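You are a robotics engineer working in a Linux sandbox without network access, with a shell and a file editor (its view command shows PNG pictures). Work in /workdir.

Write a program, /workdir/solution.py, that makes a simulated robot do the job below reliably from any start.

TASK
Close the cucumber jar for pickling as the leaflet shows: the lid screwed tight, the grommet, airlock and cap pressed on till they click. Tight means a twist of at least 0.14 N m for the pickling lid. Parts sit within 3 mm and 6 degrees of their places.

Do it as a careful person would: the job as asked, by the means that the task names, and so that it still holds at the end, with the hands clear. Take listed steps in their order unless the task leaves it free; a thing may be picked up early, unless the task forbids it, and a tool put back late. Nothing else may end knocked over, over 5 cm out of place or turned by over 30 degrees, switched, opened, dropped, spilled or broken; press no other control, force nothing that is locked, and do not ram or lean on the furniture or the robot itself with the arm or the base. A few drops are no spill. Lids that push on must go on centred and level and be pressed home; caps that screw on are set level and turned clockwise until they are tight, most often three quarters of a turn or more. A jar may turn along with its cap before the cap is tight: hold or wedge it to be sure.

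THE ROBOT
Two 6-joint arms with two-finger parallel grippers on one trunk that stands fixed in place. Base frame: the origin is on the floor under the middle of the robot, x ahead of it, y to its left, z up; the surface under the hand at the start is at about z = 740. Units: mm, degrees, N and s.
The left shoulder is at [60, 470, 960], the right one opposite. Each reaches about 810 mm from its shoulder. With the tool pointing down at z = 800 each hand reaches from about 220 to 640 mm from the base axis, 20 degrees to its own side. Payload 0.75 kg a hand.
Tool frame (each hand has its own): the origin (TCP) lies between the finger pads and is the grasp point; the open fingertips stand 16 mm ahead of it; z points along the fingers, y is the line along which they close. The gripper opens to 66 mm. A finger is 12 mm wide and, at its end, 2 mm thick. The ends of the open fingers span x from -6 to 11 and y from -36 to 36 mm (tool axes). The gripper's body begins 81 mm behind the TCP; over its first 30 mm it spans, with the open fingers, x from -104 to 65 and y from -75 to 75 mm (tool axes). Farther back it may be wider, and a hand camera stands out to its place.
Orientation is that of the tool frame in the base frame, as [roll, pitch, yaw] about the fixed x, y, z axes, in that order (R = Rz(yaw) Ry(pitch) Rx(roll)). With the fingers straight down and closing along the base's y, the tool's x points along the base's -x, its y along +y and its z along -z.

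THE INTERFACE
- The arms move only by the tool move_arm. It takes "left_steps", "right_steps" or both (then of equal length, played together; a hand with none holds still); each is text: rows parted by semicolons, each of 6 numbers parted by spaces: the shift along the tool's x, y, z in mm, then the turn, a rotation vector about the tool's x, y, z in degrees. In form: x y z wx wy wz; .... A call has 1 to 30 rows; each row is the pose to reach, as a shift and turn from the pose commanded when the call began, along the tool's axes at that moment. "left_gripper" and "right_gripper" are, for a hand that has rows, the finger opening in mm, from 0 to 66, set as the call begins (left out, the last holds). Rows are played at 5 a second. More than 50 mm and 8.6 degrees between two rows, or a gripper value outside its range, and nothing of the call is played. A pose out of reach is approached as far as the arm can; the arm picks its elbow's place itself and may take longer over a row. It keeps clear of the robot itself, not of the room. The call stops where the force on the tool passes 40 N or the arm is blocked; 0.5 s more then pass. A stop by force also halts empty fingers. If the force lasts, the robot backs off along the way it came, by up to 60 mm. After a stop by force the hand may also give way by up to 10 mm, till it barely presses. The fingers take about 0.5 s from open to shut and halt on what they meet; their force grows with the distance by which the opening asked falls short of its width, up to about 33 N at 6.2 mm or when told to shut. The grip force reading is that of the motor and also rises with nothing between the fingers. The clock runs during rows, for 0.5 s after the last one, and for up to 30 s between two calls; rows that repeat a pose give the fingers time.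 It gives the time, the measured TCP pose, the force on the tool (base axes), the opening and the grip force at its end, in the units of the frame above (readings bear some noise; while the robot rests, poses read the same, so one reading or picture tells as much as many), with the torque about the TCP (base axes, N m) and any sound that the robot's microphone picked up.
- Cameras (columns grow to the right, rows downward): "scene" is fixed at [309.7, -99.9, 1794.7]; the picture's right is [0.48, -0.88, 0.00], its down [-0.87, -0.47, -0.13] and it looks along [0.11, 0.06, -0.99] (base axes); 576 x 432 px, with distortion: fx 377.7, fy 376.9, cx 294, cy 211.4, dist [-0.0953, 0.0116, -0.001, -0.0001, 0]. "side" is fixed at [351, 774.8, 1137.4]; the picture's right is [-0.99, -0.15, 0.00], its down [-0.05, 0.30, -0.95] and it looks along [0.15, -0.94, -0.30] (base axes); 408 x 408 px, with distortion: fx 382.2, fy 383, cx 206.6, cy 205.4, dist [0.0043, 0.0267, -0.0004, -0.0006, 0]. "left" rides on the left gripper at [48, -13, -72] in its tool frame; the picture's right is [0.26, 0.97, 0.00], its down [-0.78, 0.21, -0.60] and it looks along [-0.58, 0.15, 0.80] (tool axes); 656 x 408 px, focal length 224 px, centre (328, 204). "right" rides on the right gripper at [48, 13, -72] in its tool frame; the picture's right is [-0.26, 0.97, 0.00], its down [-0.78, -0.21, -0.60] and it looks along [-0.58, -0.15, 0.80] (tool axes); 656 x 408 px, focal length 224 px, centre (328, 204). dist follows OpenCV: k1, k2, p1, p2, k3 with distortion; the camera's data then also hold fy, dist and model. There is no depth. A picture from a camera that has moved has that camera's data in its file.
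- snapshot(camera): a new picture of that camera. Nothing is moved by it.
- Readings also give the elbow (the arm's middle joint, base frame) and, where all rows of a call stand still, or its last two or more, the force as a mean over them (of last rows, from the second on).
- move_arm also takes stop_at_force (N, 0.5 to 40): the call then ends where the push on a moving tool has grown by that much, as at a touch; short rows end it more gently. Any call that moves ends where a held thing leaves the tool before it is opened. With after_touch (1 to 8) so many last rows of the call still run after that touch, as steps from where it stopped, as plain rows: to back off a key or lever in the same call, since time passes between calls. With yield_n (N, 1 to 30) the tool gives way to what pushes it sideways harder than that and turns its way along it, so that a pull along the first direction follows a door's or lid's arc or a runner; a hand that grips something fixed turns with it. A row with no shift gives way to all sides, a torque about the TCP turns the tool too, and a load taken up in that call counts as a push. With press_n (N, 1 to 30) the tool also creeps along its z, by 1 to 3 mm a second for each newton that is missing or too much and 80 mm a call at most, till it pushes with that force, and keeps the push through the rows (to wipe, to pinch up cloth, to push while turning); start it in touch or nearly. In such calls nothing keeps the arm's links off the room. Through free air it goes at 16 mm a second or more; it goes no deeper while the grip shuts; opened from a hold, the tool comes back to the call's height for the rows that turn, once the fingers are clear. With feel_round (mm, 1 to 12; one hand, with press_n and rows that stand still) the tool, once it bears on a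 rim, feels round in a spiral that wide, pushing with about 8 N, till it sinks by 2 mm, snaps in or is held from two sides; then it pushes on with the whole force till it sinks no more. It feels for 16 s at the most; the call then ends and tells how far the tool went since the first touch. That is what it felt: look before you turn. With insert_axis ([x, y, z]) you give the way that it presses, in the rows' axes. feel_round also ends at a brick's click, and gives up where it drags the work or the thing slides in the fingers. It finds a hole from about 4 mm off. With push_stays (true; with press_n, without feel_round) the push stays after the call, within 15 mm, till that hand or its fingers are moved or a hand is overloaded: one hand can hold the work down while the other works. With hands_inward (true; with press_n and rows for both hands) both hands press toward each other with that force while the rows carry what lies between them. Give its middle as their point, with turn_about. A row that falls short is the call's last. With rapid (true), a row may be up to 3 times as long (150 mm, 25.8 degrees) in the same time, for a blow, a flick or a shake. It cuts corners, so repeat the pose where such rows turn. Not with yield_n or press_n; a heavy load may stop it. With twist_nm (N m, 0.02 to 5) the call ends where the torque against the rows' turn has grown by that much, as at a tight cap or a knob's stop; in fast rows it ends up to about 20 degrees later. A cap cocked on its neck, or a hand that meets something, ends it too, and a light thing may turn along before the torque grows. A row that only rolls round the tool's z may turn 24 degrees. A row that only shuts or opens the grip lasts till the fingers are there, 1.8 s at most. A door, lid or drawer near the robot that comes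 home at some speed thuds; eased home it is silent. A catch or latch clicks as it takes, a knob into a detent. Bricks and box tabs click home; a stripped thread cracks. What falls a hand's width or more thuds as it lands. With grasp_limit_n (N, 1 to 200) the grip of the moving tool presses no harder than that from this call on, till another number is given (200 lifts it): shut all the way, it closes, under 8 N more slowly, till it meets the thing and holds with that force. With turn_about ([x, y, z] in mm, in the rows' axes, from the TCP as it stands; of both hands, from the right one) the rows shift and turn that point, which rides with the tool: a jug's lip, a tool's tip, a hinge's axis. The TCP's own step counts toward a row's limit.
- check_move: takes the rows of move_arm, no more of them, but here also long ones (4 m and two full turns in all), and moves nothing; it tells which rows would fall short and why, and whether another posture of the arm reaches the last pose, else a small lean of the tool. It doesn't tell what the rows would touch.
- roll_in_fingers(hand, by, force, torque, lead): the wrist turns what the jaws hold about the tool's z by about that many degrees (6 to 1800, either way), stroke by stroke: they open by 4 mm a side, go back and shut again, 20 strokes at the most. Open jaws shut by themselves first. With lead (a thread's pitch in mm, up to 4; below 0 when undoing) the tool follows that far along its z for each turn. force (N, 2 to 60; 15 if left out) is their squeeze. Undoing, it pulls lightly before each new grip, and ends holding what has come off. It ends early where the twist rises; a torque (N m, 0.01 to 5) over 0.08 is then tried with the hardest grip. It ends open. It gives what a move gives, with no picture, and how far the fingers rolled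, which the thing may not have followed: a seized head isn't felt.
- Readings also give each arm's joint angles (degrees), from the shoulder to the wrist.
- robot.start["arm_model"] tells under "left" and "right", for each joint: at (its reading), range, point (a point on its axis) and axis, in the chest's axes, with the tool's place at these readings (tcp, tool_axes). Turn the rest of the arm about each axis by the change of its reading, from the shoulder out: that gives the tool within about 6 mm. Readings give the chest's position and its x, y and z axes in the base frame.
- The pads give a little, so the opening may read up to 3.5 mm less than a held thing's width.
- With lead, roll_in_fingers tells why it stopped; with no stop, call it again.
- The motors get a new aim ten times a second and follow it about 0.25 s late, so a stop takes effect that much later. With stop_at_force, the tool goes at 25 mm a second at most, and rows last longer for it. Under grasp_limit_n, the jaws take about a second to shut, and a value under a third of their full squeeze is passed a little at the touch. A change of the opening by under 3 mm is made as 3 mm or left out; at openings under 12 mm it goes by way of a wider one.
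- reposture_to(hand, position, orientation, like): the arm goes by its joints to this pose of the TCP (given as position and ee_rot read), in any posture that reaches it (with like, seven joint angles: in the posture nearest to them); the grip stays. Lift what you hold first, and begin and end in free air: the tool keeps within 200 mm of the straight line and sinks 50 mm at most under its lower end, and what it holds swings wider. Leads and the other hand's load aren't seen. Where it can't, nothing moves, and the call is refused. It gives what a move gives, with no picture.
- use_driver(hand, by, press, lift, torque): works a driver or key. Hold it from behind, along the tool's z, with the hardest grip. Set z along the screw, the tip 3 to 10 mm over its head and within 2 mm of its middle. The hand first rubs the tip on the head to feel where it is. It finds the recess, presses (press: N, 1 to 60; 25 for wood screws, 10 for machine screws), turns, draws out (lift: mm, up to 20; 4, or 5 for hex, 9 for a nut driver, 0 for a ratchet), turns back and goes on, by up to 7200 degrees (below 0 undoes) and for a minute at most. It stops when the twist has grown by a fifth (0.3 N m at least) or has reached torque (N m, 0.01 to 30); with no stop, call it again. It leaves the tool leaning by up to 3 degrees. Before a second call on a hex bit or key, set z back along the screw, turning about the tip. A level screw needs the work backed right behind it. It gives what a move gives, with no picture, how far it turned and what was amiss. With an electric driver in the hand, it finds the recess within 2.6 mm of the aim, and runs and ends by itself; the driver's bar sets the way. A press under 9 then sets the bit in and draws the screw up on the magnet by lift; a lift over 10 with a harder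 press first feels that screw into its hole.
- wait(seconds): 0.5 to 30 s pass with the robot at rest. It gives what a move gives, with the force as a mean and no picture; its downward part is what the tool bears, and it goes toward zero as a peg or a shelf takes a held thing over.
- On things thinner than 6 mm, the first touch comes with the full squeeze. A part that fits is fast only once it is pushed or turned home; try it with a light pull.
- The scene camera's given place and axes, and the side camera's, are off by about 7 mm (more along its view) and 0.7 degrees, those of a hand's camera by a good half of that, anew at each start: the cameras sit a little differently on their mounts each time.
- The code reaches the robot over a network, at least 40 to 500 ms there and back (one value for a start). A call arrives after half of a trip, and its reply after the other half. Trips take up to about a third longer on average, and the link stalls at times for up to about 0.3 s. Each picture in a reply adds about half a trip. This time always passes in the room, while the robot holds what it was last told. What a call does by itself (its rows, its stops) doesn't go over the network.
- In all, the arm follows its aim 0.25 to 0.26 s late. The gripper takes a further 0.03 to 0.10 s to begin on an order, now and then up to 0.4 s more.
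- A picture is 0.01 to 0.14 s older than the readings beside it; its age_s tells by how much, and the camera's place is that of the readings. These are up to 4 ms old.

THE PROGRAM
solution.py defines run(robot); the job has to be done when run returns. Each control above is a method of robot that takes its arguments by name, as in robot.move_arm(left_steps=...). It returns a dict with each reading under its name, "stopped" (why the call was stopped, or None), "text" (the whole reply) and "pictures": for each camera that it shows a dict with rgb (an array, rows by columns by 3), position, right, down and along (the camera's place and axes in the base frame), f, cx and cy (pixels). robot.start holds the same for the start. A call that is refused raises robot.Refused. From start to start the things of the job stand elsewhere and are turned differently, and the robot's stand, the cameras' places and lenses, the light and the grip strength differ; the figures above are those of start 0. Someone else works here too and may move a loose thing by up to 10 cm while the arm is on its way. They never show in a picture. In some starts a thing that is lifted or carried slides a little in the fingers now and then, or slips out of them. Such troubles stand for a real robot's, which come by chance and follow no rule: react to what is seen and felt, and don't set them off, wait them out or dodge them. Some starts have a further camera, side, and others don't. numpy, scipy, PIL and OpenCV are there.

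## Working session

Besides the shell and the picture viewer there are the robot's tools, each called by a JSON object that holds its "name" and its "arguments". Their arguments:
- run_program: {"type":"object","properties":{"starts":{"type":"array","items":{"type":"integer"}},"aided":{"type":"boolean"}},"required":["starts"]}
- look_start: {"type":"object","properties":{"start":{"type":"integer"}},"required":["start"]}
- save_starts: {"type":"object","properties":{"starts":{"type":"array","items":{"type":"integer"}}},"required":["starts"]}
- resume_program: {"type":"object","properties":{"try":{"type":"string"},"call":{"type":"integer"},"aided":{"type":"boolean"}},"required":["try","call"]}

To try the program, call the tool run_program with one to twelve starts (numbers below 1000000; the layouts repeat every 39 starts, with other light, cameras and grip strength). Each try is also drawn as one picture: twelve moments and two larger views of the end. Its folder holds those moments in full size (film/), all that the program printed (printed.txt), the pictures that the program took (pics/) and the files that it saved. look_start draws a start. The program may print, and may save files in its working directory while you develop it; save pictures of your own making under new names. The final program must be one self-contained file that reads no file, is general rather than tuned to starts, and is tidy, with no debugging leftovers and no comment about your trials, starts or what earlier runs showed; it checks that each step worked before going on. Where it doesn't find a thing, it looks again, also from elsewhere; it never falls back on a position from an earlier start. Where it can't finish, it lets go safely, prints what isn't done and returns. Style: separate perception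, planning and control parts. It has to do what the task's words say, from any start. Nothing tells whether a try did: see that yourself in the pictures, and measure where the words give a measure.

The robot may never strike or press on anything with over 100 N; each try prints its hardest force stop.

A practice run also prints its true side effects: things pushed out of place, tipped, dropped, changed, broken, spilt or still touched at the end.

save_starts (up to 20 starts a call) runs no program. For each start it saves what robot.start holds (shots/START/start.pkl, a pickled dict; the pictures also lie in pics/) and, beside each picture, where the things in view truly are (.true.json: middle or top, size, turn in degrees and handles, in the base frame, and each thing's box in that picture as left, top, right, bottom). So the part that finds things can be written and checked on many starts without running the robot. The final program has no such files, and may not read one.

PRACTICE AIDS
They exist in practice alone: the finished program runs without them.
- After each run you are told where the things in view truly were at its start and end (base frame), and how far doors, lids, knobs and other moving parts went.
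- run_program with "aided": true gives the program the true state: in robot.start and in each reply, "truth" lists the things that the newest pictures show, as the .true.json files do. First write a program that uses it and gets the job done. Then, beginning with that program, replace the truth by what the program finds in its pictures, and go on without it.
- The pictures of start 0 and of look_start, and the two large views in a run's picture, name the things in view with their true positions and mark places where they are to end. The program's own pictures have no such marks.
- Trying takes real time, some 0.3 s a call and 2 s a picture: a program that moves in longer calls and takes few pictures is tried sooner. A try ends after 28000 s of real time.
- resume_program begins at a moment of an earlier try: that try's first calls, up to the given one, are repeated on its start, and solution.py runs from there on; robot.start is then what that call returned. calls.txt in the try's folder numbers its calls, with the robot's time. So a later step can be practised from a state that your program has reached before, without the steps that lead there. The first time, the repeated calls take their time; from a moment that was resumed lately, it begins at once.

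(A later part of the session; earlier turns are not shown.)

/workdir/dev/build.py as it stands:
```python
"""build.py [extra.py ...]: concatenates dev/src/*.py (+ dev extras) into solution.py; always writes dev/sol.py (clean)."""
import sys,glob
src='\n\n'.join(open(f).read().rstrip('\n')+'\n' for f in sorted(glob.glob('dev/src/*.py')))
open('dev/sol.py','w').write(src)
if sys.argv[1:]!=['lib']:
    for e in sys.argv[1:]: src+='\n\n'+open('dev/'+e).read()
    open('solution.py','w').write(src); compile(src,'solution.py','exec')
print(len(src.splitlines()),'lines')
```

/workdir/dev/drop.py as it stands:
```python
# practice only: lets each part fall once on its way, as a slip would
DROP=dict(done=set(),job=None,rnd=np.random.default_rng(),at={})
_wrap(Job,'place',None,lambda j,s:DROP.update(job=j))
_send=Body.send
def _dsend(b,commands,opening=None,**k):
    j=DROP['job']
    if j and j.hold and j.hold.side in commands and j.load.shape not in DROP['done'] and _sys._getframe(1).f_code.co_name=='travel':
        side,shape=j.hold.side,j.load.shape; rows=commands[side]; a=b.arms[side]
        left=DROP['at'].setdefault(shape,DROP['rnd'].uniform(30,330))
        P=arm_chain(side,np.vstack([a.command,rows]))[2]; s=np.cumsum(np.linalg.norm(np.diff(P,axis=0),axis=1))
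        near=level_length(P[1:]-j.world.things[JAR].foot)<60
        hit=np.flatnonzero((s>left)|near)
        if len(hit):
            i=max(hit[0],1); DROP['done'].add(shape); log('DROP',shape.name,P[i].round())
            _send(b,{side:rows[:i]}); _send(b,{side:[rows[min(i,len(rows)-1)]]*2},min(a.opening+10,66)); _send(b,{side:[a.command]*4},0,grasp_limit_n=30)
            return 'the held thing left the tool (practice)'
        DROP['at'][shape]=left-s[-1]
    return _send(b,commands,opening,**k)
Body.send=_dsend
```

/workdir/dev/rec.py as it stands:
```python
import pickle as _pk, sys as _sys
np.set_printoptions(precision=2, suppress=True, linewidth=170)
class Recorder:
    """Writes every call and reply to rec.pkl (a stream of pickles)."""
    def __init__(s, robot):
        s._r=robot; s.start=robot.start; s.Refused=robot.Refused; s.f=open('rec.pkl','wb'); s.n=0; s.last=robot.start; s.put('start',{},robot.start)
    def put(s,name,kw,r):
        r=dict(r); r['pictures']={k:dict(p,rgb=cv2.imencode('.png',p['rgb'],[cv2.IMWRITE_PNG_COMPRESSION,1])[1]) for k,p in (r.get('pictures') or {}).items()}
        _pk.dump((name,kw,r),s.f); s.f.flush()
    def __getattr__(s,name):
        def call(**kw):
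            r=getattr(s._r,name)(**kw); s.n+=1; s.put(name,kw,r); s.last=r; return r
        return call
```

```bash
cd /workdir && cat dev/src/20_perception.py
```

```text
# =============================================================================================
# Perception: pictures, outlines and the calibration of the arms
# =============================================================================================

# Edges of a finger in the tool frame, y counted outward from its pad, and a hull round it.
FINGER_EDGES = np.array([[16.02, 16.65, -20.0], [7.99, 0.66, 18.51], [-2.04, 0.26, 17.51],
                         [-23.34, 5.92, -45.0]])
FINGER_HULL = np.vstack([FINGER_EDGES, [[18, 20, -24], [20, 34, -28], [22, 44, -45], [22, 6, -50],
                                        [-24, 6, -75], [0, 60, -60]]])
TABLE_GRID = np.stack(np.meshgrid(np.arange(160.0, 780, 4), np.arange(-620.0, 540, 4), [0.0]),
                      axis=-1).reshape(-1, 3)


def gauss_newton(errors, start, mean, stiffness, scale, rounds=2):
    """Robust least squares with a Gaussian prior; errors(x) has one row per measurement."""
    x = np.array(start, float)
    for _ in range(rounds):
        error = errors(x)
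        slope = np.stack([errors(x + 1e-3 * step) - error for step in np.eye(len(x))], -1) * 1e3
        weight = 1 / np.sqrt(1 + np.sum(error**2, axis=1, keepdims=True) / scale**2)
        slope = (slope * weight[..., None]).reshape(-1, len(x))
        information = slope.T @ slope
        x -= np.linalg.solve(information + stiffness,
                             slope.T @ (error * weight).ravel() + stiffness @ (x - mean))
    return x, information


def hand_camera(side):
    """The nominal place and axes of a hand's camera in its tool frame."""
    s = SIDES[side]
    along = unit(np.array([-0.5767, -0.1528 * s, 0.8025]))
    down = unit(np.cross(along, [-0.256 * s, 0.9667, 0.0]))
    return np.array([48.2, 12.8 * s, -72.1]), np.column_stack([np.cross(down, along), down, along])


def both_fingers(points, opening):
    points = points + [0.0, opening / 2, 0.0]
    return np.stack([points, points * [1, -1, 1]])


def sample(image, pixels):
    grid = pixels.reshape(-1, pixels.shape[-2], 2).astype(np.float32)
    parts = [cv2.remap(image, part, None, cv2.INTER_LINEAR, borderMode=cv2.BORDER_CONSTANT)
             for part in np.array_split(grid, len(grid) // 30000 + 1)]
    return np.concatenate(parts).reshape(pixels.shape[:-1] + image.shape[2:])


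class View:
    """A picture and where it was taken from; Rig.aim puts in the calibrated pose."""

    def __init__(self, camera, picture):
        self.camera = camera
        self.q = self.opening = None           # of the arm, if the camera rides on one
        self.image = cv2.GaussianBlur(picture["rgb"].astype(np.float32), (0, 0), 0.6)
        given = np.column_stack([picture["right"], picture["down"], picture["along"]])
        self.given_axes = self.axes = Rotation.from_matrix(given).as_matrix()
        self.given_place = self.place = np.array(picture["position"], float)
        self.given_focal = self.focal = np.array([picture["f"], picture.get("fy", picture["f"])])
        self.centre = np.array([picture["cx"], picture["cy"]]) - 0.5
        self.distortion = picture.get("dist")
        self.wood, self.free, self.cache = None, None, {}

    def without_picture(self):
        view = copy(self)
        view.image, view.free, view.cache = None, None, {}
        return view

    def project(self, points):
        local = (points - self.place) @ self.axes
        flat = np.clip(local[..., :2] / np.maximum(local[..., 2:], 1.0), -20, 20)
        if self.distortion is not None:
            squared = np.minimum(np.sum(flat**2, axis=-1, keepdims=True), 1.5)
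            flat = flat * (1 + self.distortion[0] * squared + self.distortion[1] * squared**2)
        return flat * self.focal + self.centre

    def pixel_size(self, point):
        return max((point - self.place) @ self.axes[:, 2], 20.0) / self.focal[0]

    def tones(self):
        red, green, blue = cv2.split(np.log(self.image + 12))
        return np.dstack([red - green, blue - green, green])

    def likeness(self, colour):
        """For each pixel, how well it fits a range of colour, from 0 to 1."""
        if colour not in self.cache:
            tones = self.tones() - self.wood
            excess = (tones - np.clip(tones, *np.float32(colour))) / np.float32([0.04, 0.05, 0.12])
            self.cache = dict(list(self.cache.items())[-1:])
            self.cache[colour] = np.exp(-0.5 * np.einsum("ijk,ijk->ij", excess, excess))
        return self.cache[colour]

    def paint(self, mask, points):
        """Blanks the convex outline of some points in a mask."""
        if np.min((points - self.place) @ self.axes[:, 2]) > 1:
            hull = cv2.convexHull(np.round(self.project(points)).astype(np.int32))
            cv2.fillConvexPoly(mask, hull, 0)

    def free_of(self, things):
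        """The mask of what neither the fingers nor these things hide."""
        mask = self.free.copy()
        for thing in things:
            rings = thing.hull(24)
            for pair in zip(rings, rings[1:]):
                self.paint(mask, np.vstack(pair))
        return cv2.erode(mask, np.ones((5, 5)), borderValue=0)

    def normals(self, points, tangents):
        """Directions in the picture across lines through these points."""
        return unit(self.project(points + 0.5 * tangents) - self.project(points))[:, ::-1] * [1, -1]

    def edges(self, points, tangents, reach):
        """The edge nearest to each point, within reach pixels: its pixel, normal and strength."""
        pixels, normals = self.project(points), self.normals(points, tangents)
        along = normals[:, ::-1] * [-1, 1]
        offsets = 0.5 * np.arange(-round(2 * reach) - 2, round(2 * reach) + 3)
        line = pixels[:, None] + normals[:, None] * offsets[:, None]
        colours = sum(sample(self.image, line + k * along[:, None]) for k in (-1, 0, 1)) / 3
        slope = np.linalg.norm(colours[:, 2:] - colours[:, :-2], axis=2)
        before, here, after, offsets = slope[:, :-2], slope[:, 1:-1], slope[:, 2:], offsets[2:-2]
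        peaks = (here >= before) & (here >= after) & (here > 3)
        best = np.argmax(peaks * here * np.exp(-0.5 * (offsets / reach)**2), axis=1)
        before, here, after = (a[np.arange(len(best)), best] for a in (before, here, after))
        bend = np.minimum(before - 2 * here + after, -1e-6)
        finer = np.clip(0.25 * (before - after) / bend, -0.3, 0.3)
        found = pixels + normals * (offsets[best] + finer)[:, None]
        return found, normals, peaks.any(axis=1) * np.minimum(here / 15, 1)


def wood_tone(views):
    """The table's colour as one camera shows it; other colours are judged against it."""
    tones = np.vstack([view.tones()[::4, ::4].reshape(-1, 3) for view in views])
    woody = (np.abs(tones[:, 0] - 0.4) < 0.26) & (np.abs(tones[:, 1] + 0.55) < 0.3)
    return np.median(tones[woody], axis=0)


def outline(thing, eye, spacing):
    """Points and tangents of the edges that show from the eye, and which of them are contours."""
    shape = thing.shape
    local = (eye - thing.foot) @ frame_along(thing.axis)
    distance, facing = np.hypot(local[0], local[1]), np.arctan2(local[1], local[0])
    corners = np.array(shape.profile, float)
    runs = np.roll(corners, -1, axis=0) - corners
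    normals = unit(runs[:, ::-1] * [1, -1])
    rows = []

    def circle(radius):
        return np.linspace(0, 2 * np.pi, int(np.clip(2 * np.pi * radius / spacing, 16, 90)), False)

    for i, (radius, height) in enumerate(corners):
        if radius > 0 and not shape.clear:
            angle = circle(radius)
            first, second = (n[0] * (distance * np.cos(angle) - radius) + n[1] * (local[2] - height)
                             > 0 for n in (normals[i - 1], normals[i]))
            shows = first | second if runs[i] @ normals[i - 1] < 0 else first & second
            rows += [(radius, height, a, 0, 0, c) for a, c in zip(angle[shows], (first ^ second)[shows])]
        if normals[i, 0] > 0.3:
            cosine = (radius - normals[i, 1] / normals[i, 0] * (local[2] - height)) / max(distance, 1e-6)
            count = int(min(np.linalg.norm(runs[i]) / spacing, 30)) if abs(cosine) < 1 else 0
            rows += [(*(corners[i] + runs[i] * (k + 0.5) / count), sign * np.arccos(cosine), *runs[i], 1)
                     for k in range(count) for sign in (-1, 1)]
    for radius, height in shape.rings:
        rows += [(radius, height, a, 0, 0, 1) for a in circle(radius)]
    radius, height, angle, outward, upward, contour = np.array(rows, float).T
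    angle = angle + facing
    points = thing.points(radius, height, angle)
    onward = thing.points(radius + 1e-3 * outward, height + 1e-3 * upward,
                          angle + 1e-3 * ((outward == 0) & (upward == 0)))
    shows = np.ones(len(points), bool) if shape.clear else ~hides(thing, points, eye)
    return points[shows], unit(onward - points)[shows], contour[shows] > 0


def hides(thing, points, eye):
    """Whether the thing itself lies between each of its points and the eye."""
    shape = thing.shape
    section = np.zeros((int(shape.height * 4) + 9, int(shape.radius * 4) + 9), np.float32)
    cv2.fillPoly(section, [np.round(np.array(shape.profile) * 4 + [0, 4]).astype(np.int32)], 1)
    steps = np.arange(1, np.hypot(shape.height, 2 * shape.radius), 1.2)[:, None]
    rays = (points - thing.foot)[:, None] + unit(eye - points)[:, None] * steps
    height = rays @ thing.axis
    radius = np.sqrt(np.maximum(np.sum(rays**2, axis=-1) - height**2, 0))
    inside = sample(cv2.erode(section, np.ones((3, 3))), np.stack([radius, height + 1], -1) * 4)
    return inside.max(axis=1) > 0.5


def skin(thing):
    """Points spread evenly just inside the part's surface."""
    corners = np.array(thing.shape.profile, float)
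    area = np.linalg.norm(np.diff(corners, axis=0), axis=1) * (corners[1:, 0] + corners[:-1, 0])
    share = np.r_[0, np.cumsum(area + 1e-6)] / area.sum()
    where = (np.arange(40) + 0.5) / 40
    radius, height = (np.interp(where, share, column) for column in corners.T)
    return thing.points(0.85 * radius, height, 2.4 * np.arange(40))


def surround(thing):
    """A level ring of points a little outside the part."""
    hull = thing.hull().reshape(-1, 3) - thing.middle
    angle = np.linspace(0, 2 * np.pi, 20, endpoint=False)
    ways = np.column_stack([np.cos(angle), np.sin(angle), 0 * angle])
    support = hull[np.argmax(hull @ ways.T, axis=0)] * [1, 1, 0]
    return thing.middle + support + ways * (7 + 0.3 * np.ptp(hull[:, 2]))


def table_scores(view, thing, shifts):
    """How well the part, shifted over the table, fits the colours of a view; NaN where unseen."""
    def mean(points, *colours):
        pixels = view.project(points + shifts[:, None])
        free = sample(view.free, pixels)
        total = np.where(free.mean(axis=1) > 0.6, free.sum(axis=1), np.nan)
        return [np.sum(free * sample(view.likeness(c), pixels), axis=1) / total for c in colours]

    inside, = mean(skin(thing), thing.shape.colour)
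    alike, wood = mean(surround(thing), thing.shape.colour, WOOD_COLOUR)
    return inside * np.minimum(wood / 0.45, 1) - alike


def search_table(views, poses, taken=()):
    """Shifts these poses of a part from the origin all over the table, judging them by colour.

    Gives the best pose and its mean score in the views.
    """
    start, shape = poses[0], poses[0].shape
    votes, voters = np.zeros((2, len(TABLE_GRID)))
    for view in views:
        pixels = view.project(start.middle + TABLE_GRID)[:, None]
        width = int(shape.radius / view.pixel_size(np.array([400, 0, TABLE_Z]))) // 2 * 2 + 3
        patches = cv2.blur(view.likeness(shape.colour), (min(width, 31),) * 2)
        near_wood = cv2.blur(view.likeness(WOOD_COLOUR), (min(4 * width, 99),) * 2) > 0.15
        votes += sample(patches * near_wood * view.free, pixels)[:, 0]
        voters += sample(view.free, pixels)[:, 0]
    hopeful = votes > 0.25 * voters + 0.03 * len(views)
    for other in taken:
        hopeful &= np.linalg.norm((TABLE_GRID - other.middle)[:, :2], axis=1) > other.shape.radius
    shifts = TABLE_GRID[hopeful]
    best = (None, 0.0)
    for thing in poses if len(shifts) else ():
        scores = np.array([table_scores(view, thing, shifts) for view in views])
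        scores = np.nansum(scores, axis=0) / (np.isfinite(scores).sum(axis=0) + 0.1 * len(views))
        if scores.max() > best[1]:
            best = (thing.moved(shifts[np.argmax(scores)]), scores.max())
    return best


@dataclass(frozen=True)
class Fit:
    """A part's pose as one view shows it."""
    thing: Thing
    support: float             # share of the visible contour that lies on an edge
    visible: float             # share of the contour that is in sight
    length: int                # how many points of the contour are in sight
    colour: float              # share of what is in sight that has the part's colour
    surprise: float            # the squared distance from the guess, in likely errors
    information: np.ndarray    # of the middle's place, from the edges alone

    @property
    def good(self):
        return self.support > 0.55 and self.support * self.visible > 0.2 and self.colour > 0.3

    def evidence(self):
        """Grows with the edges that this pose explains, for telling unlike poses apart."""
        return (self.support - 0.42) * self.length

    def merit(self):
        return self.good + self.support + 0.3 * self.colour - 0.005 * self.surprise


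def displaced(points, middle, moves):
    """Points shifted and turned about a middle, by one move (mm, degrees) or each of many."""
    turns = np.swapaxes(turn(moves[..., 3:]), -1, -2)
    return middle + moves[..., None, :3] + (points - middle) @ turns


class Matcher:
    """Matches a part's outline to a view.

    Each row of spread is one likely error of the guess; x tells how much there is of each.
    """

    def __init__(self, view, guess, spread, cover):
        self.view, self.guess, self.spread = view, guess, spread
        self.free = view.free_of(cover)
        self.pixel = view.pixel_size(guess.middle)
        self.colour = view.likeness(guess.shape.colour)

    def posed(self, x):
        guess = self.guess
        foot, tip = displaced(np.array([guess.foot, guess.at(1.0)]), guess.middle, x @ self.spread)
        return Thing(guess.shape, foot, tip - foot)

    def mean_in_sight(self, values, pixels):
        seen = sample(self.free, pixels)
        return np.sum(seen * values, axis=1) / (seen.sum(axis=1) + 5)

    def merits(self, thing, moves, reach):
        """For each move, how much the picture changes across the contour, within reach pixels."""
        view = self.view
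        points, tangents, contour = outline(thing, view.place, max(3 * self.pixel, 2))
        points, tangents = points[contour], tangents[contour]
        across = reach * view.normals(points, tangents)
        pixels = view.project(displaced(points, thing.middle, moves))

        def change(image):
            return sample(image, pixels + across) - sample(image, pixels - across)

        merit = np.minimum(np.linalg.norm(change(view.image), axis=-1) / (10 + 8 * reach), 1)
        if not thing.shape.clear:
            merit += np.abs(change(self.colour))
        body = view.project(displaced(skin(thing), thing.middle, moves))
        return (self.mean_in_sight(merit, pixels)
                + min(reach / 3, 1) * self.mean_in_sight(sample(self.colour, body), body))

    def search(self):
        """The x that does best among random ones, drawn from ever narrower ranges."""
        x, random = np.zeros(len(self.spread)), np.random.default_rng(0)
        doubt = np.linalg.norm(self.spread[:, :3], axis=1).max() / self.pixel
        breadth, lengths = 1.5, np.linspace(0, 1, 300)[:, None]**0.5
        for reach in [r for r in (12, 6, 3, 1.5) if r < 0.7 * doubt] + [0.8, 0.8]:
            steps = random.normal(size=(300, len(x))) * lengths * breadth
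            merit = self.merits(self.posed(x), steps @ self.spread, reach)
            merit -= 0.005 * np.sum((x + steps)**2, axis=1)
            x = x + steps[np.argsort(merit)[-3:]].mean(axis=0)
            breadth = min(0.6 * breadth, 2 * reach / doubt)
        return x

    def refine(self, x):
        """The fit that comes of drawing the outline from x to the edges nearest to it."""
        view, shape = self.view, self.guess.shape
        for reach in (1, 1) if shape.clear else (2.5, 1.5, 1.5):
            thing = self.posed(x)
            points, tangents, contour = outline(thing, view.place, 2.5 * self.pixel)
            sight = sample(self.free, view.project(points)[None])[0] > 0.9
            found, normals, strength = view.edges(points, tangents, reach)
            weight = sight * strength * np.where(contour, 1, 0.5)
            weight *= 3 / np.sqrt(max(weight.sum() / 25, 1))
            scale = weight.max() + 1e-6

            def errors(move):
                miss = view.project(displaced(points, thing.middle, move)) - found
                return (weight * np.sum(miss * normals, axis=1))[:, None]

            step, _ = gauss_newton(lambda change: errors(change @ self.spread), 0 * x, -x,
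                                   np.eye(len(x)), 0.3 * reach * scale)
            x = x + step
        _, information = gauss_newton(errors, step @ self.spread, 0, np.eye(6), 0.5 * scale, 1)
        thing = self.posed(x)
        return Fit(thing, *self.support(thing), self.tint(thing), x @ x, information[:3, :3])

    def tint(self, thing):
        """The share in the part's colour of its body, or of its top if a clear wall pales it."""
        points = skin(thing)
        pixels = self.view.project(points[np.argsort(-points[:, 2])])[None]
        seen, alike = sample(self.free, pixels)[0], sample(self.colour, pixels)[0]
        return max(seen[:n] @ alike[:n] / max(seen[:n].sum(), 3) for n in (8, len(points)))

    def support(self, thing):
        """The share of the contour in sight that lies on an edge, and how much is in sight."""
        points, tangents, contour = outline(thing, self.view.place, 2.5 * self.pixel)
        points, tangents = points[contour], tangents[contour]
        pixels, slack = self.view.project(points), max(0.9, thing.shape.haze / self.pixel)
        sight = sample(self.free, pixels[None])[0] > 0.9
        found, _, strength = self.view.edges(points, tangents, slack + 0.6)
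        close = np.linalg.norm(found - pixels, axis=1) < slack
        borne_out = np.sum(sight * close * np.minimum(2 * strength, 1))
        return borne_out / max(sight.sum(), 8), sight.mean(), sight.sum()


def fit_outline(view, guess, spread, cover=()):
    """The better of two fits: the one nearest to the guess, and the one that a search finds."""
    matcher = Matcher(view, guess, spread, cover)
    return max(map(matcher.refine, (np.zeros(len(spread)), matcher.search())), key=Fit.merit)


def agreed_pose(views, starts):
    """The pose that two views both bear out best, or None; each start is a guess and a spread."""
    options = []
    for (guess, spread), (first, second) in product(starts, (views, views[::-1])):
        fit = fit_outline(first, guess, spread)
        if fit.good:
            check = fit_outline(second, fit.thing, spread_of(1, 1.2, 1.5))
            if check.good and fit.support + check.support > 1.4:
                options.append((fit.merit() + check.merit(), check.thing))
    return max(options, key=lambda option: option[0], default=(0, None))[1]


def stem_contrast(view, airlock):
    """How much bluer the picture is on the airlock's stem than beside it; 0 if out of sight."""
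    stem = airlock.at(np.arange(3.0, 18, 2)[:, None])
    across = 10 * unit(np.cross(airlock.axis, airlock.foot - view.place))
    pixels = view.project(np.array([stem, stem + across, stem - across]))
    red, _, blue = np.moveaxis(np.log(sample(view.image, pixels) + 12), -1, 0)
    on, *beside = np.mean(blue - red, axis=1)
    return (on - max(beside)) * (sample(view.free, pixels).min() > 0.5)


def spread_of(level=0.0, height=0.0, lean=0.0, heading=0.0):
    """Likely errors of a pose in the room, in mm and degrees."""
    rows = np.diag([level, level, height, lean, lean, heading]).astype(float)
    return rows[rows.any(axis=1)]


def spread_in_grip(thing, pinch, closing, doubt):
    """Likely errors of a held part's pose: it sinks between the pads, and swivels about them."""
    level = unit(np.cross(closing, UP))
    ways = np.array([np.cross(closing, level), level, closing])
    turns = ways * np.array([[0.5], [0.5], [1.5 * doubt]])
    shifts = ways * np.array([[doubt], [0.3 + 0.25 * doubt], [0.3]])
    return np.block([[shifts, 0 * ways],
                     [np.cross(np.radians(turns), thing.middle - pinch), turns]])


@dataclass
class Sighting:
    """Where a camera saw a landmark, in the camera's own frame."""
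    view: View
    landmark: int
    point: np.ndarray
    root: np.ndarray           # turns an error of the point into units of its scatter


class Rig:
    """What is known of the errors of the arms and cameras, refined by every sighting.

    Each camera has 16 values: 6 joint offsets, the shift of its arm's base, the shift and turn
    on its mount, and the error of its focal length in percent.
    """
    HAND_DOUBT = np.array([0.8, 0.35, 0.35, 2.5, 2.5, 2.5, 6, 6, 4, 3.3, 3.3, 3.3, .3, .3, .3, .4])
    FIXED_DOUBT = np.array([1e-3] * 9 + [9, 9, 9, 0.7, 0.7, 0.7, 0.5])

    def __init__(self):
        self.forget()

    def forget(self):
        doubts = {"left": self.HAND_DOUBT, "right": self.HAND_DOUBT, "scene": self.FIXED_DOUBT}
        self.values = {camera: np.zeros(16) for camera in doubts}
        self.priors = {camera: (np.zeros(16), np.diag(doubt**-2.0)) for camera, doubt in doubts.items()}
        self.wood, self.landmarks, self.sightings = {}, [], []

    def chain(self, side, q):
        """The true elbow, wrist, TCP and tool axes at these readings."""
        *points, axes = arm_chain(side, q + self.values[side][:6])
        return *(point + self.values[side][6:9] for point in points), axes

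    def tool(self, side, q):
        return self.chain(side, q)[2:]

    def joints(self, side, tcp, axes):
        """The readings at which the tool truly has this pose."""
        return arm_joints(side, tcp - self.values[side][6:9], axes) - self.values[side][:6]

    def mount(self, side, values=None):
        values = self.values[side] if values is None else values
        place, axes = hand_camera(side)
        return place + values[9:12], turn(values[12:15]) @ axes

    def camera_poses(self, views, values):
        camera = views[0].camera
        if camera not in SIDES:
            return (np.array([view.given_place for view in views]) + values[9:12],
                    turn(values[12:15]) @ np.array([view.given_axes for view in views]))
        _, _, tcp, tool = arm_chain(camera, np.array([view.q for view in views]) + values[:6])
        place, axes = self.mount(camera, values)
        return tcp + values[6:9] + tool @ place, tool @ axes

    def aim(self, view):
        """Gives a view its calibrated pose, its reference colour and the mask of the fingers."""
        values = self.values[view.camera]
        (view.place,), (view.axes,) = self.camera_poses([view], values)
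        view.focal = view.given_focal * (1 + values[15] / 100)
        view.wood = self.wood[view.camera]
        view.free = np.ones(view.image.shape[:2], np.float32)
        if view.camera in SIDES:
            tcp, axes = self.tool(view.camera, view.q)
            for hull in both_fingers(FINGER_HULL, view.opening):
                view.paint(view.free, tcp + hull @ axes.T)
        return view

    def learn_mount(self, views):
        """Finds how a hand's camera sits on its mount from the edges of the open fingers."""
        side, view = views[0].camera, copy(views[0])
        view.image = np.mean([v.image for v in views], axis=0)
        runs = np.diff(FINGER_EDGES, axis=0)
        picks = [(i, t) for i, line in enumerate(((.1, .93, 20), (.25, .75, 8), (.06, .9, 26)))
                 for t in np.linspace(*line)]
        points = both_fingers(np.array([FINGER_EDGES[i] + t * runs[i] for i, t in picks]), view.opening)
        tangents = both_fingers(unit(runs[[i for i, _ in picks]]), 0)
        points, tangents = points.reshape(-1, 3), tangents.reshape(-1, 3)

        def pixels(values):
            view.place, view.axes = self.mount(side, values)
            view.focal = view.given_focal * (1 + values[15] / 100)
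            return view.project(points)

        values = np.zeros(16)
        outward = unit(pixels(values) - view.project(points + tangents))[:, ::-1] * [-1, 1]
        outward *= np.repeat([2.5, -2.5], len(picks))[:, None]
        shifts = np.stack(np.meshgrid(*[np.arange(-11.0, 12)] * 2, np.arange(-10.5, 11, 1.5)), -1).reshape(-1, 1, 3)
        light, trial = np.log(view.image.max(axis=2) + 20), view.project(points - shifts)
        steps = sample(light, trial + outward) - sample(light, trial - outward)
        values[9:12] = shifts[np.argmax(np.abs(steps.mean(axis=1))), 0]
        mean, stiffness = self.priors[side]
        for reach in (5, 3, 2, 2):
            pixels(values)
            found, normals, strength = view.edges(points, tangents, reach)
            values, information = gauss_newton(
                lambda x: (1.5 * strength * np.sum((pixels(x) - found) * normals, axis=1))[:, None],
                values, mean, stiffness, reach / 3)
        self.values[side], self.priors[side] = values, (values, stiffness + information)

    def add_landmark(self, point):
        self.landmarks.append(np.array(point, float))
        return len(self.landmarks) - 1

    def add_sighting(self, view, landmark, thing, information=None):
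        ray = thing.middle - view.place
        pixel = view.pixel_size(thing.middle)
        along = np.outer(unit(ray), unit(ray))
        depth = 0.5 + 0.4 * pixel * np.linalg.norm(ray) / thing.shape.radius
        if information is None:
            scatter = (2 + pixel)**2 * np.eye(3) + (0.2 * np.linalg.norm(ray))**2 * along
        else:
            scatter = np.linalg.inv(information + 1e-4 * np.eye(3)) + (0.2 + 0.2 * pixel)**2 * np.eye(3) + depth**2 * along
        root = np.linalg.cholesky(np.linalg.inv(view.axes.T @ scatter @ view.axes)).T
        point = ray @ view.axes * np.r_[view.focal / view.given_focal, 1]
        self.sightings.append(Sighting(view.without_picture(), landmark, point, root))

    def adjust(self, scales=(2.5,)):
        """Refits the errors and the landmarks to all sightings; returns each one's misfit."""
        cameras = list(self.values)
        groups = [[s for s in self.sightings if s.view.camera == camera] for camera in cameras]
        heights = np.array(self.landmarks)[:, 2]
        size = 16 * len(cameras)

        def errors(x):
            marks, rows = np.column_stack([x[size:].reshape(-1, 2), heights]), []
            for group, values in zip(groups, x[:size].reshape(-1, 16)):
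                if group:
                    places, axes = self.camera_poses([s.view for s in group], values)
                    local = np.einsum("ni,nij->nj", marks[[s.landmark for s in group]] - places, axes)
                    local[:, :2] *= 1 + values[15] / 100
                    rows.append(np.einsum("nij,nj->ni", [s.root for s in group], local - [s.point for s in group]))
            return np.vstack(rows)

        marks = np.array(self.landmarks)[:, :2].ravel()
        x = np.concatenate([*self.values.values(), marks])
        mean = np.concatenate([*(self.priors[camera][0] for camera in cameras), marks])
        stiffness = block_diag(*(self.priors[camera][1] for camera in cameras), 1e-4 * np.eye(len(marks)))
        for scale in scales:
            x, _ = gauss_newton(errors, x, mean, stiffness, scale)
        self.values = dict(zip(cameras, x[:size].reshape(-1, 16)))
        self.landmarks = list(np.column_stack([x[size:].reshape(-1, 2), heights]))
        return np.linalg.norm(errors(x), axis=1)
```

```bash
cd /workdir && python3 dev/build.py rec.py dbg.py drop.py && tail -5 solution.py | cut -c1-100
```

```text
2390 lines
            _send(b,{side:rows[:i]}); _send(b,{side:[rows[min(i,len(rows)-1)]]*2},min(a.opening+10,6
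            return 'the held thing left the tool (practice)'
        DROP['at'][shape]=left-s[-1]
    return _send(b,commands,opening,**k)
Body.send=_dsend
```

{"name": "run_program", "arguments": {"starts": [23,24,26,27,28,29,30,31], "aided": true}}

```text
start 23: the program ran to its end; ended at 264 s after 133 calls; force stops 0; side effects: none; picture: runs/028_start23/film.png
truly, at the start (base frame, mm): cucumber jar middle [300.0, -27.0, 822.0], turned -4.0 degrees; pickle press middle [222.0, 166.0, 759.0], turned -172.0 degrees; pickling weight middle [326.0, 304.0, 757.0], turned -130.0 degrees; airlock float middle [260.0, -209.0, 761.0], turned 5.0 degrees; pickling lid middle [392.0, 118.0, 758.0], turned -173.0 degrees; grommet middle [301.0, -242.0, 748.0], turned -3.0 degrees; airlock middle [433.0, -77.0, 757.0], turned -102.0 degrees; airlock cap middle [239.0, -286.0, 746.0], turned 87.0 degrees; airlock block middle [400.0, -200.0, 754.0], turned -90.0 degrees; pickling leaflet middle [658.0, -55.0, 873.0], turned -88.0 degrees
truly, at the end (base frame, mm): cucumber jar middle [300.0, -27.0, 823.0], turned -4.0 degrees; pickle press middle [301.0, -26.0, 881.0], turned 167.0 degrees; pickling weight middle [394.0, 176.0, 769.0], turned -151.0 degrees; airlock float middle [260.0, -209.0, 761.0], turned 5.0 degrees; pickling lid middle [393.0, 114.0, 758.0], turned -173.0 degrees; grommet middle [301.0, -242.0, 748.0], turned -3.0 degrees; airlock middle [433.0, -77.0, 757.0], turned -102.0 degrees; airlock cap middle [239.0, -286.0, 746.0], turned 87.0 degrees
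press: the arm did not get there: the held thing left the tool (practice)
press: in place
weight: the arm did not get there: the held thing left the tool (practice)
weight: no grasp brings the weight to the jar
weight: no grasp brings the weight to the jar
weight: no grasp brings the weight to the jar
weight: no grasp brings the weight to the jar
weight: no grasp brings the weight to the jar
Stopped: the weight is not in place after 6 attempts. Not done: weight, lid, grommet, airlock, float, cap.

start 24: the program ran to its end; ended at 787 s after 486 calls; force stops 0; side effects: none; picture: runs/028_start24/film.png
truly, at the start (base frame, mm): cucumber jar middle [297.0, -120.0, 822.0], turned 33.0 degrees; pickle press middle [257.0, 149.0, 759.0], turned -63.0 degrees; pickling weight middle [304.0, 347.0, 757.0], turned 130.0 degrees; airlock float middle [492.0, -81.0, 761.0], turned 32.0 degrees; pickling lid middle [450.0, 66.0, 758.0], turned 18.0 degrees; grommet middle [274.0, 39.0, 748.0], turned -41.0 degrees; airlock middle [401.0, -416.0, 757.0], turned 47.0 degrees; airlock cap middle [484.0, -231.0, 746.0], turned 82.0 degrees; airlock block middle [400.0, -250.0, 754.0], turned -90.0 degrees; pickling leaflet middle [676.0, -101.0, 873.0], turned -92.0 degrees
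truly, at the end (base frame, mm): cucumber jar middle [297.0, -121.0, 822.0], turned 31.0 degrees; pickle press middle [298.0, -122.0, 881.0], turned -124.0 degrees; pickling weight middle [298.0, -123.0, 883.0], turned 59.0 degrees; airlock float middle [297.0, -122.0, 971.0], turned 86.0 degrees; pickling lid middle [297.0, -121.0, 909.0], turned -89.0 degrees; grommet middle [297.0, -121.0, 928.0], turned -42.0 degrees; airlock middle [297.0, -121.0, 962.0], turned 144.0 degrees; airlock cap middle [297.0, -121.0, 1007.0], turned -64.0 degrees; pinwheel middle [330.0, 806.0, 755.0], turned -100.0 degrees
press: the arm did not get there: the held thing left the tool (practice)
press: in place
weight: the arm did not get there: the held thing left the tool (practice)
weight: in place
lid: the arm did not get there: the held thing left the tool (practice)
lid: tight, with a twist of 0.69 N m read at the wrist
lid: in place
grommet: the arm did not get there: the held thing left the tool (practice)
grommet: in place
airlock: the arm did not get there: the held thing left the tool (practice)
airlock: the airlock is not where it was
airlock: in place
float: the arm did not get there: the held thing left the tool (practice)
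float: in place
cap: the arm did not get there: the held thing left the tool (practice)
cap: the cap is not where it was
cap: in place

start 26: the program ran to its end; ended at 1138 s after 797 calls; force stops 0; side effects: none; picture: runs/028_start26/film.png
truly, at the start (base frame, mm): cucumber jar middle [338.0, 306.0, 822.0], turned -80.0 degrees; pickle press middle [373.0, 134.0, 759.0], turned -51.0 degrees; pickling weight middle [497.0, 345.0, 757.0], turned 53.0 degrees; airlock float middle [562.0, -247.0, 761.0], turned -145.0 degrees; pickling lid middle [518.0, 134.0, 758.0], turned -80.0 degrees; grommet middle [526.0, -103.0, 748.0], turned 114.0 degrees; airlock middle [471.0, -35.0, 757.0], turned 111.0 degrees; airlock cap middle [356.0, -91.0, 746.0], turned 2.0 degrees; lantern roof middle [525.0, -900.0, 778.0], turned -90.0 degrees
truly, at the end (base frame, mm): cucumber jar middle [337.0, 306.0, 822.0], turned -82.0 degrees; pickle press middle [337.0, 305.0, 881.0], turned -81.0 degrees; pickling weight middle [337.0, 305.0, 883.0], turned -104.0 degrees; airlock float middle [335.0, 307.0, 971.0], turned -80.0 degrees; pickling lid middle [337.0, 306.0, 909.0], turned -148.0 degrees; grommet middle [337.0, 306.0, 928.0], turned -109.0 degrees; airlock middle [337.0, 306.0, 962.0], turned 114.0 degrees; airlock cap middle [337.0, 306.0, 1007.0], turned 69.0 degrees
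press: the arm did not get there: the held thing left the tool (practice)
press: in place
weight: the arm did not get there: the held thing left the tool (practice)
weight: there is no clear way for the arm
weight: in place
lid: the arm did not get there: the held thing left the tool (practice)
lid: tight, with a twist of 0.58 N m read at the wrist
lid: in place
grommet: the arm did not get there: the held thing left the tool (practice)
grommet: in place
airlock: the arm did not get there: the held thing left the tool (practice)
airlock: the airlock does not go in
airlock: the airlock does not go in
airlock: the airlock does not go in
airlock: the airlock does not go in
airlock: in place
float: the arm did not get there: the held thing left the tool (practice)
float: in place
cap: the arm did not get there: the held thing left the tool (practice)
cap: in place

start 27: the program ran to its end; ended at 746 s after 439 calls; force stops 0; side effects: none; picture: runs/028_start27/film.png
truly, at the start (base frame, mm): cucumber jar middle [356.0, -168.0, 822.0], turned 152.0 degrees; pickle press middle [351.0, -29.0, 759.0], turned 81.0 degrees; pickling weight middle [406.0, 199.0, 757.0], turned -92.0 degrees; airlock float middle [462.0, -73.0, 761.0], turned -33.0 degrees; pickling lid middle [557.0, 70.0, 758.0], turned 98.0 degrees; grommet middle [516.0, -49.0, 748.0], turned -177.0 degrees; airlock middle [527.0, -319.0, 757.0], turned -10.0 degrees; airlock cap middle [397.0, -400.0, 746.0], turned 50.0 degrees; airlock block middle [560.0, -195.0, 754.0], turned -99.0 degrees
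truly, at the end (base frame, mm): cucumber jar middle [356.0, -168.0, 823.0], turned 152.0 degrees; pickle press middle [356.0, -168.0, 881.0], turned 145.0 degrees; pickling weight middle [356.0, -169.0, 883.0], turned -114.0 degrees; airlock float middle [500.0, -100.0, 761.0], turned -56.0 degrees; pickling lid middle [467.0, -104.0, 776.0], turned 30.0 degrees; grommet middle [516.0, -49.0, 748.0], turned -177.0 degrees; airlock middle [527.0, -319.0, 757.0], turned -10.0 degrees; airlock cap middle [397.0, -400.0, 746.0], turned 50.0 degrees
press: the arm did not get there: the held thing left the tool (practice)
press: in place
weight: the arm did not get there: the held thing left the tool (practice)
weight: in place
lid: the arm did not get there: the held thing left the tool (practice)
lid: the lid is nowhere to be seen
lid: the lid is nowhere to be seen
lid: the lid is nowhere to be seen
lid: the lid is nowhere to be seen
lid: the lid is nowhere to be seen
Stopped: the lid is not in place after 6 attempts. Not done: lid, grommet, airlock, float, cap.

start 28: the program ran to its end; ended at 398 s after 248 calls; force stops 0; side effects: none; picture: runs/028_start28/film.png
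truly, at the start (base frame, mm): cucumber jar middle [319.0, 117.0, 822.0], turned -150.0 degrees; pickle press middle [524.0, 238.0, 759.0], turned -89.0 degrees; pickling weight middle [226.0, -82.0, 757.0], turned 151.0 degrees; airlock float middle [462.0, -257.0, 761.0], turned 9.0 degrees; pickling lid middle [360.0, 358.0, 758.0], turned -154.0 degrees; grommet middle [317.0, -206.0, 748.0], turned 33.0 degrees; airlock middle [455.0, 89.0, 757.0], turned -178.0 degrees; airlock cap middle [330.0, -90.0, 746.0], turned -21.0 degrees; airlock block middle [400.0, -200.0, 754.0], turned -90.0 degrees; pickling leaflet middle [652.0, -46.0, 873.0], turned -107.0 degrees
truly, at the end (base frame, mm): 
press: the arm did not get there: the held thing left the tool (practice)
press: in place
weight: the arm did not get there: the held thing left the tool (practice)
weight: in place
lid: the arm did not get there: the held thing left the tool (practice)
lid: the lid is not where it was
lid: the lid is not where it was
lid: the lid is not where it was
lid: the lid is not where it was
lid: the lid is not where it was
Stopped: the lid is not in place after 6 attempts. Not done: lid, grommet, airlock, float, cap.

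start 29: the program ran to its end; ended at 718 s after 371 calls; force stops 0; side effects: none; picture: runs/028_start29/film.png
truly, at the start (base frame, mm): cucumber jar middle [459.0, -72.0, 822.0], turned -9.0 degrees; pickle press middle [481.0, 51.0, 759.0], turned -52.0 degrees; pickling weight middle [585.0, -101.0, 757.0], turned -8.0 degrees; airlock float middle [437.0, -171.0, 761.0], turned -31.0 degrees; pickling lid middle [574.0, 270.0, 758.0], turned 168.0 degrees; grommet middle [579.0, -326.0, 748.0], turned -168.0 degrees; airlock middle [567.0, -185.0, 757.0], turned -105.0 degrees; airlock cap middle [416.0, -251.0, 746.0], turned -142.0 degrees; airlock block middle [550.0, -250.0, 754.0], turned -90.0 degrees
truly, at the end (base frame, mm): cucumber jar middle [459.0, -73.0, 822.0], turned -20.0 degrees; pickle press middle [460.0, -72.0, 881.0], turned -168.0 degrees; pickling weight middle [460.0, -72.0, 883.0], turned -123.0 degrees; airlock float middle [437.0, -171.0, 761.0], turned -31.0 degrees; pickling lid middle [459.0, -73.0, 909.0], turned -10.0 degrees; grommet middle [459.0, -73.0, 928.0], turned 17.0 degrees; airlock middle [567.0, -186.0, 757.0], turned -104.0 degrees; airlock cap middle [416.0, -251.0, 746.0], turned -142.0 degrees
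press: the arm did not get there: the held thing left the tool (practice)
press: in place
weight: the arm did not get there: the held thing left the tool (practice)
weight: in place
lid: the arm did not get there: the held thing left the tool (practice)
lid: tight, with a twist of 0.65 N m read at the wrist
lid: in place
grommet: the arm did not get there: the held thing left the tool (practice)
grommet: in place
airlock: no grasp brings the airlock to the jar
airlock: no grasp brings the airlock to the jar
airlock: no grasp brings the airlock to the jar
airlock: no grasp brings the airlock to the jar
airlock: no grasp brings the airlock to the jar
airlock: no grasp brings the airlock to the jar
Stopped: the airlock is not in place after 6 attempts. Not done: airlock, float, cap.

start 30: the program ran to its end; ended at 425 s after 304 calls; force stops 0; side effects: none; picture: runs/028_start30/film.png
truly, at the start (base frame, mm): cucumber jar middle [277.0, -153.0, 822.0], turned -62.0 degrees; pickle press middle [487.0, -29.0, 759.0], turned 26.0 degrees; pickling weight middle [339.0, 162.0, 757.0], turned -1.0 degrees; airlock float middle [398.0, -376.0, 761.0], turned 151.0 degrees; pickling lid middle [465.0, 95.0, 758.0], turned -96.0 degrees; grommet middle [530.0, -302.0, 748.0], turned 128.0 degrees; airlock middle [225.0, -351.0, 757.0], turned 43.0 degrees; airlock cap middle [455.0, -458.0, 746.0], turned 50.0 degrees; airlock block middle [400.0, -250.0, 754.0], turned -90.0 degrees
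truly, at the end (base frame, mm): cucumber jar middle [277.0, -152.0, 822.0], turned -67.0 degrees; pickle press middle [277.0, -151.0, 881.0], turned -8.0 degrees; pickling weight middle [277.0, -151.0, 883.0], turned -102.0 degrees; airlock float middle [398.0, -376.0, 761.0], turned 151.0 degrees; pickling lid middle [277.0, -152.0, 909.0], turned 154.0 degrees; grommet middle [277.0, -152.0, 928.0], turned 158.0 degrees; airlock middle [250.0, -403.0, 757.0], turned 79.0 degrees; airlock cap middle [455.0, -458.0, 746.0], turned 50.0 degrees; pinwheel middle [330.0, 806.0, 755.0], turned -100.0 degrees; pinwheel middle [250.0, 806.0, 755.0], turned 11.0 degrees
press: the arm did not get there: the held thing left the tool (practice)
press: in place
weight: the arm did not get there: the held thing left the tool (practice)
weight: in place
lid: the arm did not get there: the held thing left the tool (practice)
lid: tight, with a twist of 0.73 N m read at the wrist
lid: in place
grommet: the arm did not get there: the held thing left the tool (practice)
grommet: in place
airlock: the arm did not get there: the held thing left the tool (practice)
airlock: neither hand gets over the airlock
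airlock: neither hand gets over the airlock
airlock: neither hand gets over the airlock
airlock: neither hand gets over the airlock
airlock: neither hand gets over the airlock
Stopped: the airlock is not in place after 6 attempts. Not done: airlock, float, cap.

start 31: the program ran to its end; ended at 642 s after 410 calls; force stops 0; side effects: none; picture: runs/028_start31/film.png
truly, at the start (base frame, mm): cucumber jar middle [320.0, -103.0, 822.0], turned 126.0 degrees; pickle press middle [259.0, 59.0, 759.0], turned -6.0 degrees; pickling weight middle [366.0, 143.0, 757.0], turned 85.0 degrees; airlock float middle [338.0, -373.0, 761.0], turned -117.0 degrees; pickling lid middle [453.0, -93.0, 758.0], turned -88.0 degrees; grommet middle [389.0, -2.0, 748.0], turned 73.0 degrees; airlock middle [251.0, -276.0, 757.0], turned -39.0 degrees; airlock cap middle [486.0, -213.0, 746.0], turned -106.0 degrees; pickling leaflet middle [629.0, -52.0, 873.0], turned -89.0 degrees; airlock block middle [400.0, -250.0, 754.0], turned -90.0 degrees
truly, at the end (base frame, mm): cucumber jar middle [320.0, -104.0, 823.0], turned 120.0 degrees; pickle press middle [321.0, -103.0, 881.0], turned -29.0 degrees; pickling weight middle [321.0, -104.0, 883.0], turned 61.0 degrees; airlock float middle [338.0, -373.0, 761.0], turned -117.0 degrees; pickling lid middle [320.0, -104.0, 909.0], turned -173.0 degrees; grommet middle [320.0, -104.0, 928.0], turned 44.0 degrees; airlock middle [311.0, 49.0, 757.0], turned 90.0 degrees; airlock cap middle [486.0, -213.0, 746.0], turned -106.0 degrees; pinwheel middle [330.0, 806.0, 755.0], turned -100.0 degrees; pinwheel middle [250.0, 806.0, 755.0], turned 11.0 degrees
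press: the arm did not get there: the held thing left the tool (practice)
press: in place
weight: the arm did not get there: the held thing left the tool (practice)
weight: in place
lid: the arm did not get there: the held thing left the tool (practice)
lid: tight, with a twist of 0.57 N m read at the wrist
lid: in place
grommet: the arm did not get there: the held thing left the tool (practice)
grommet: in place
airlock: the arm did not get there: the held thing left the tool (practice)
airlock: nothing bears the airlock where the jar was
airlock: nothing bears the airlock where the jar was
airlock: nothing bears the airlock where the jar was
airlock: nothing bears the airlock where the jar was
airlock: nothing bears the airlock where the jar was
Stopped: the airlock is not in place after 6 attempts. Not done: airlock, float, cap.
```

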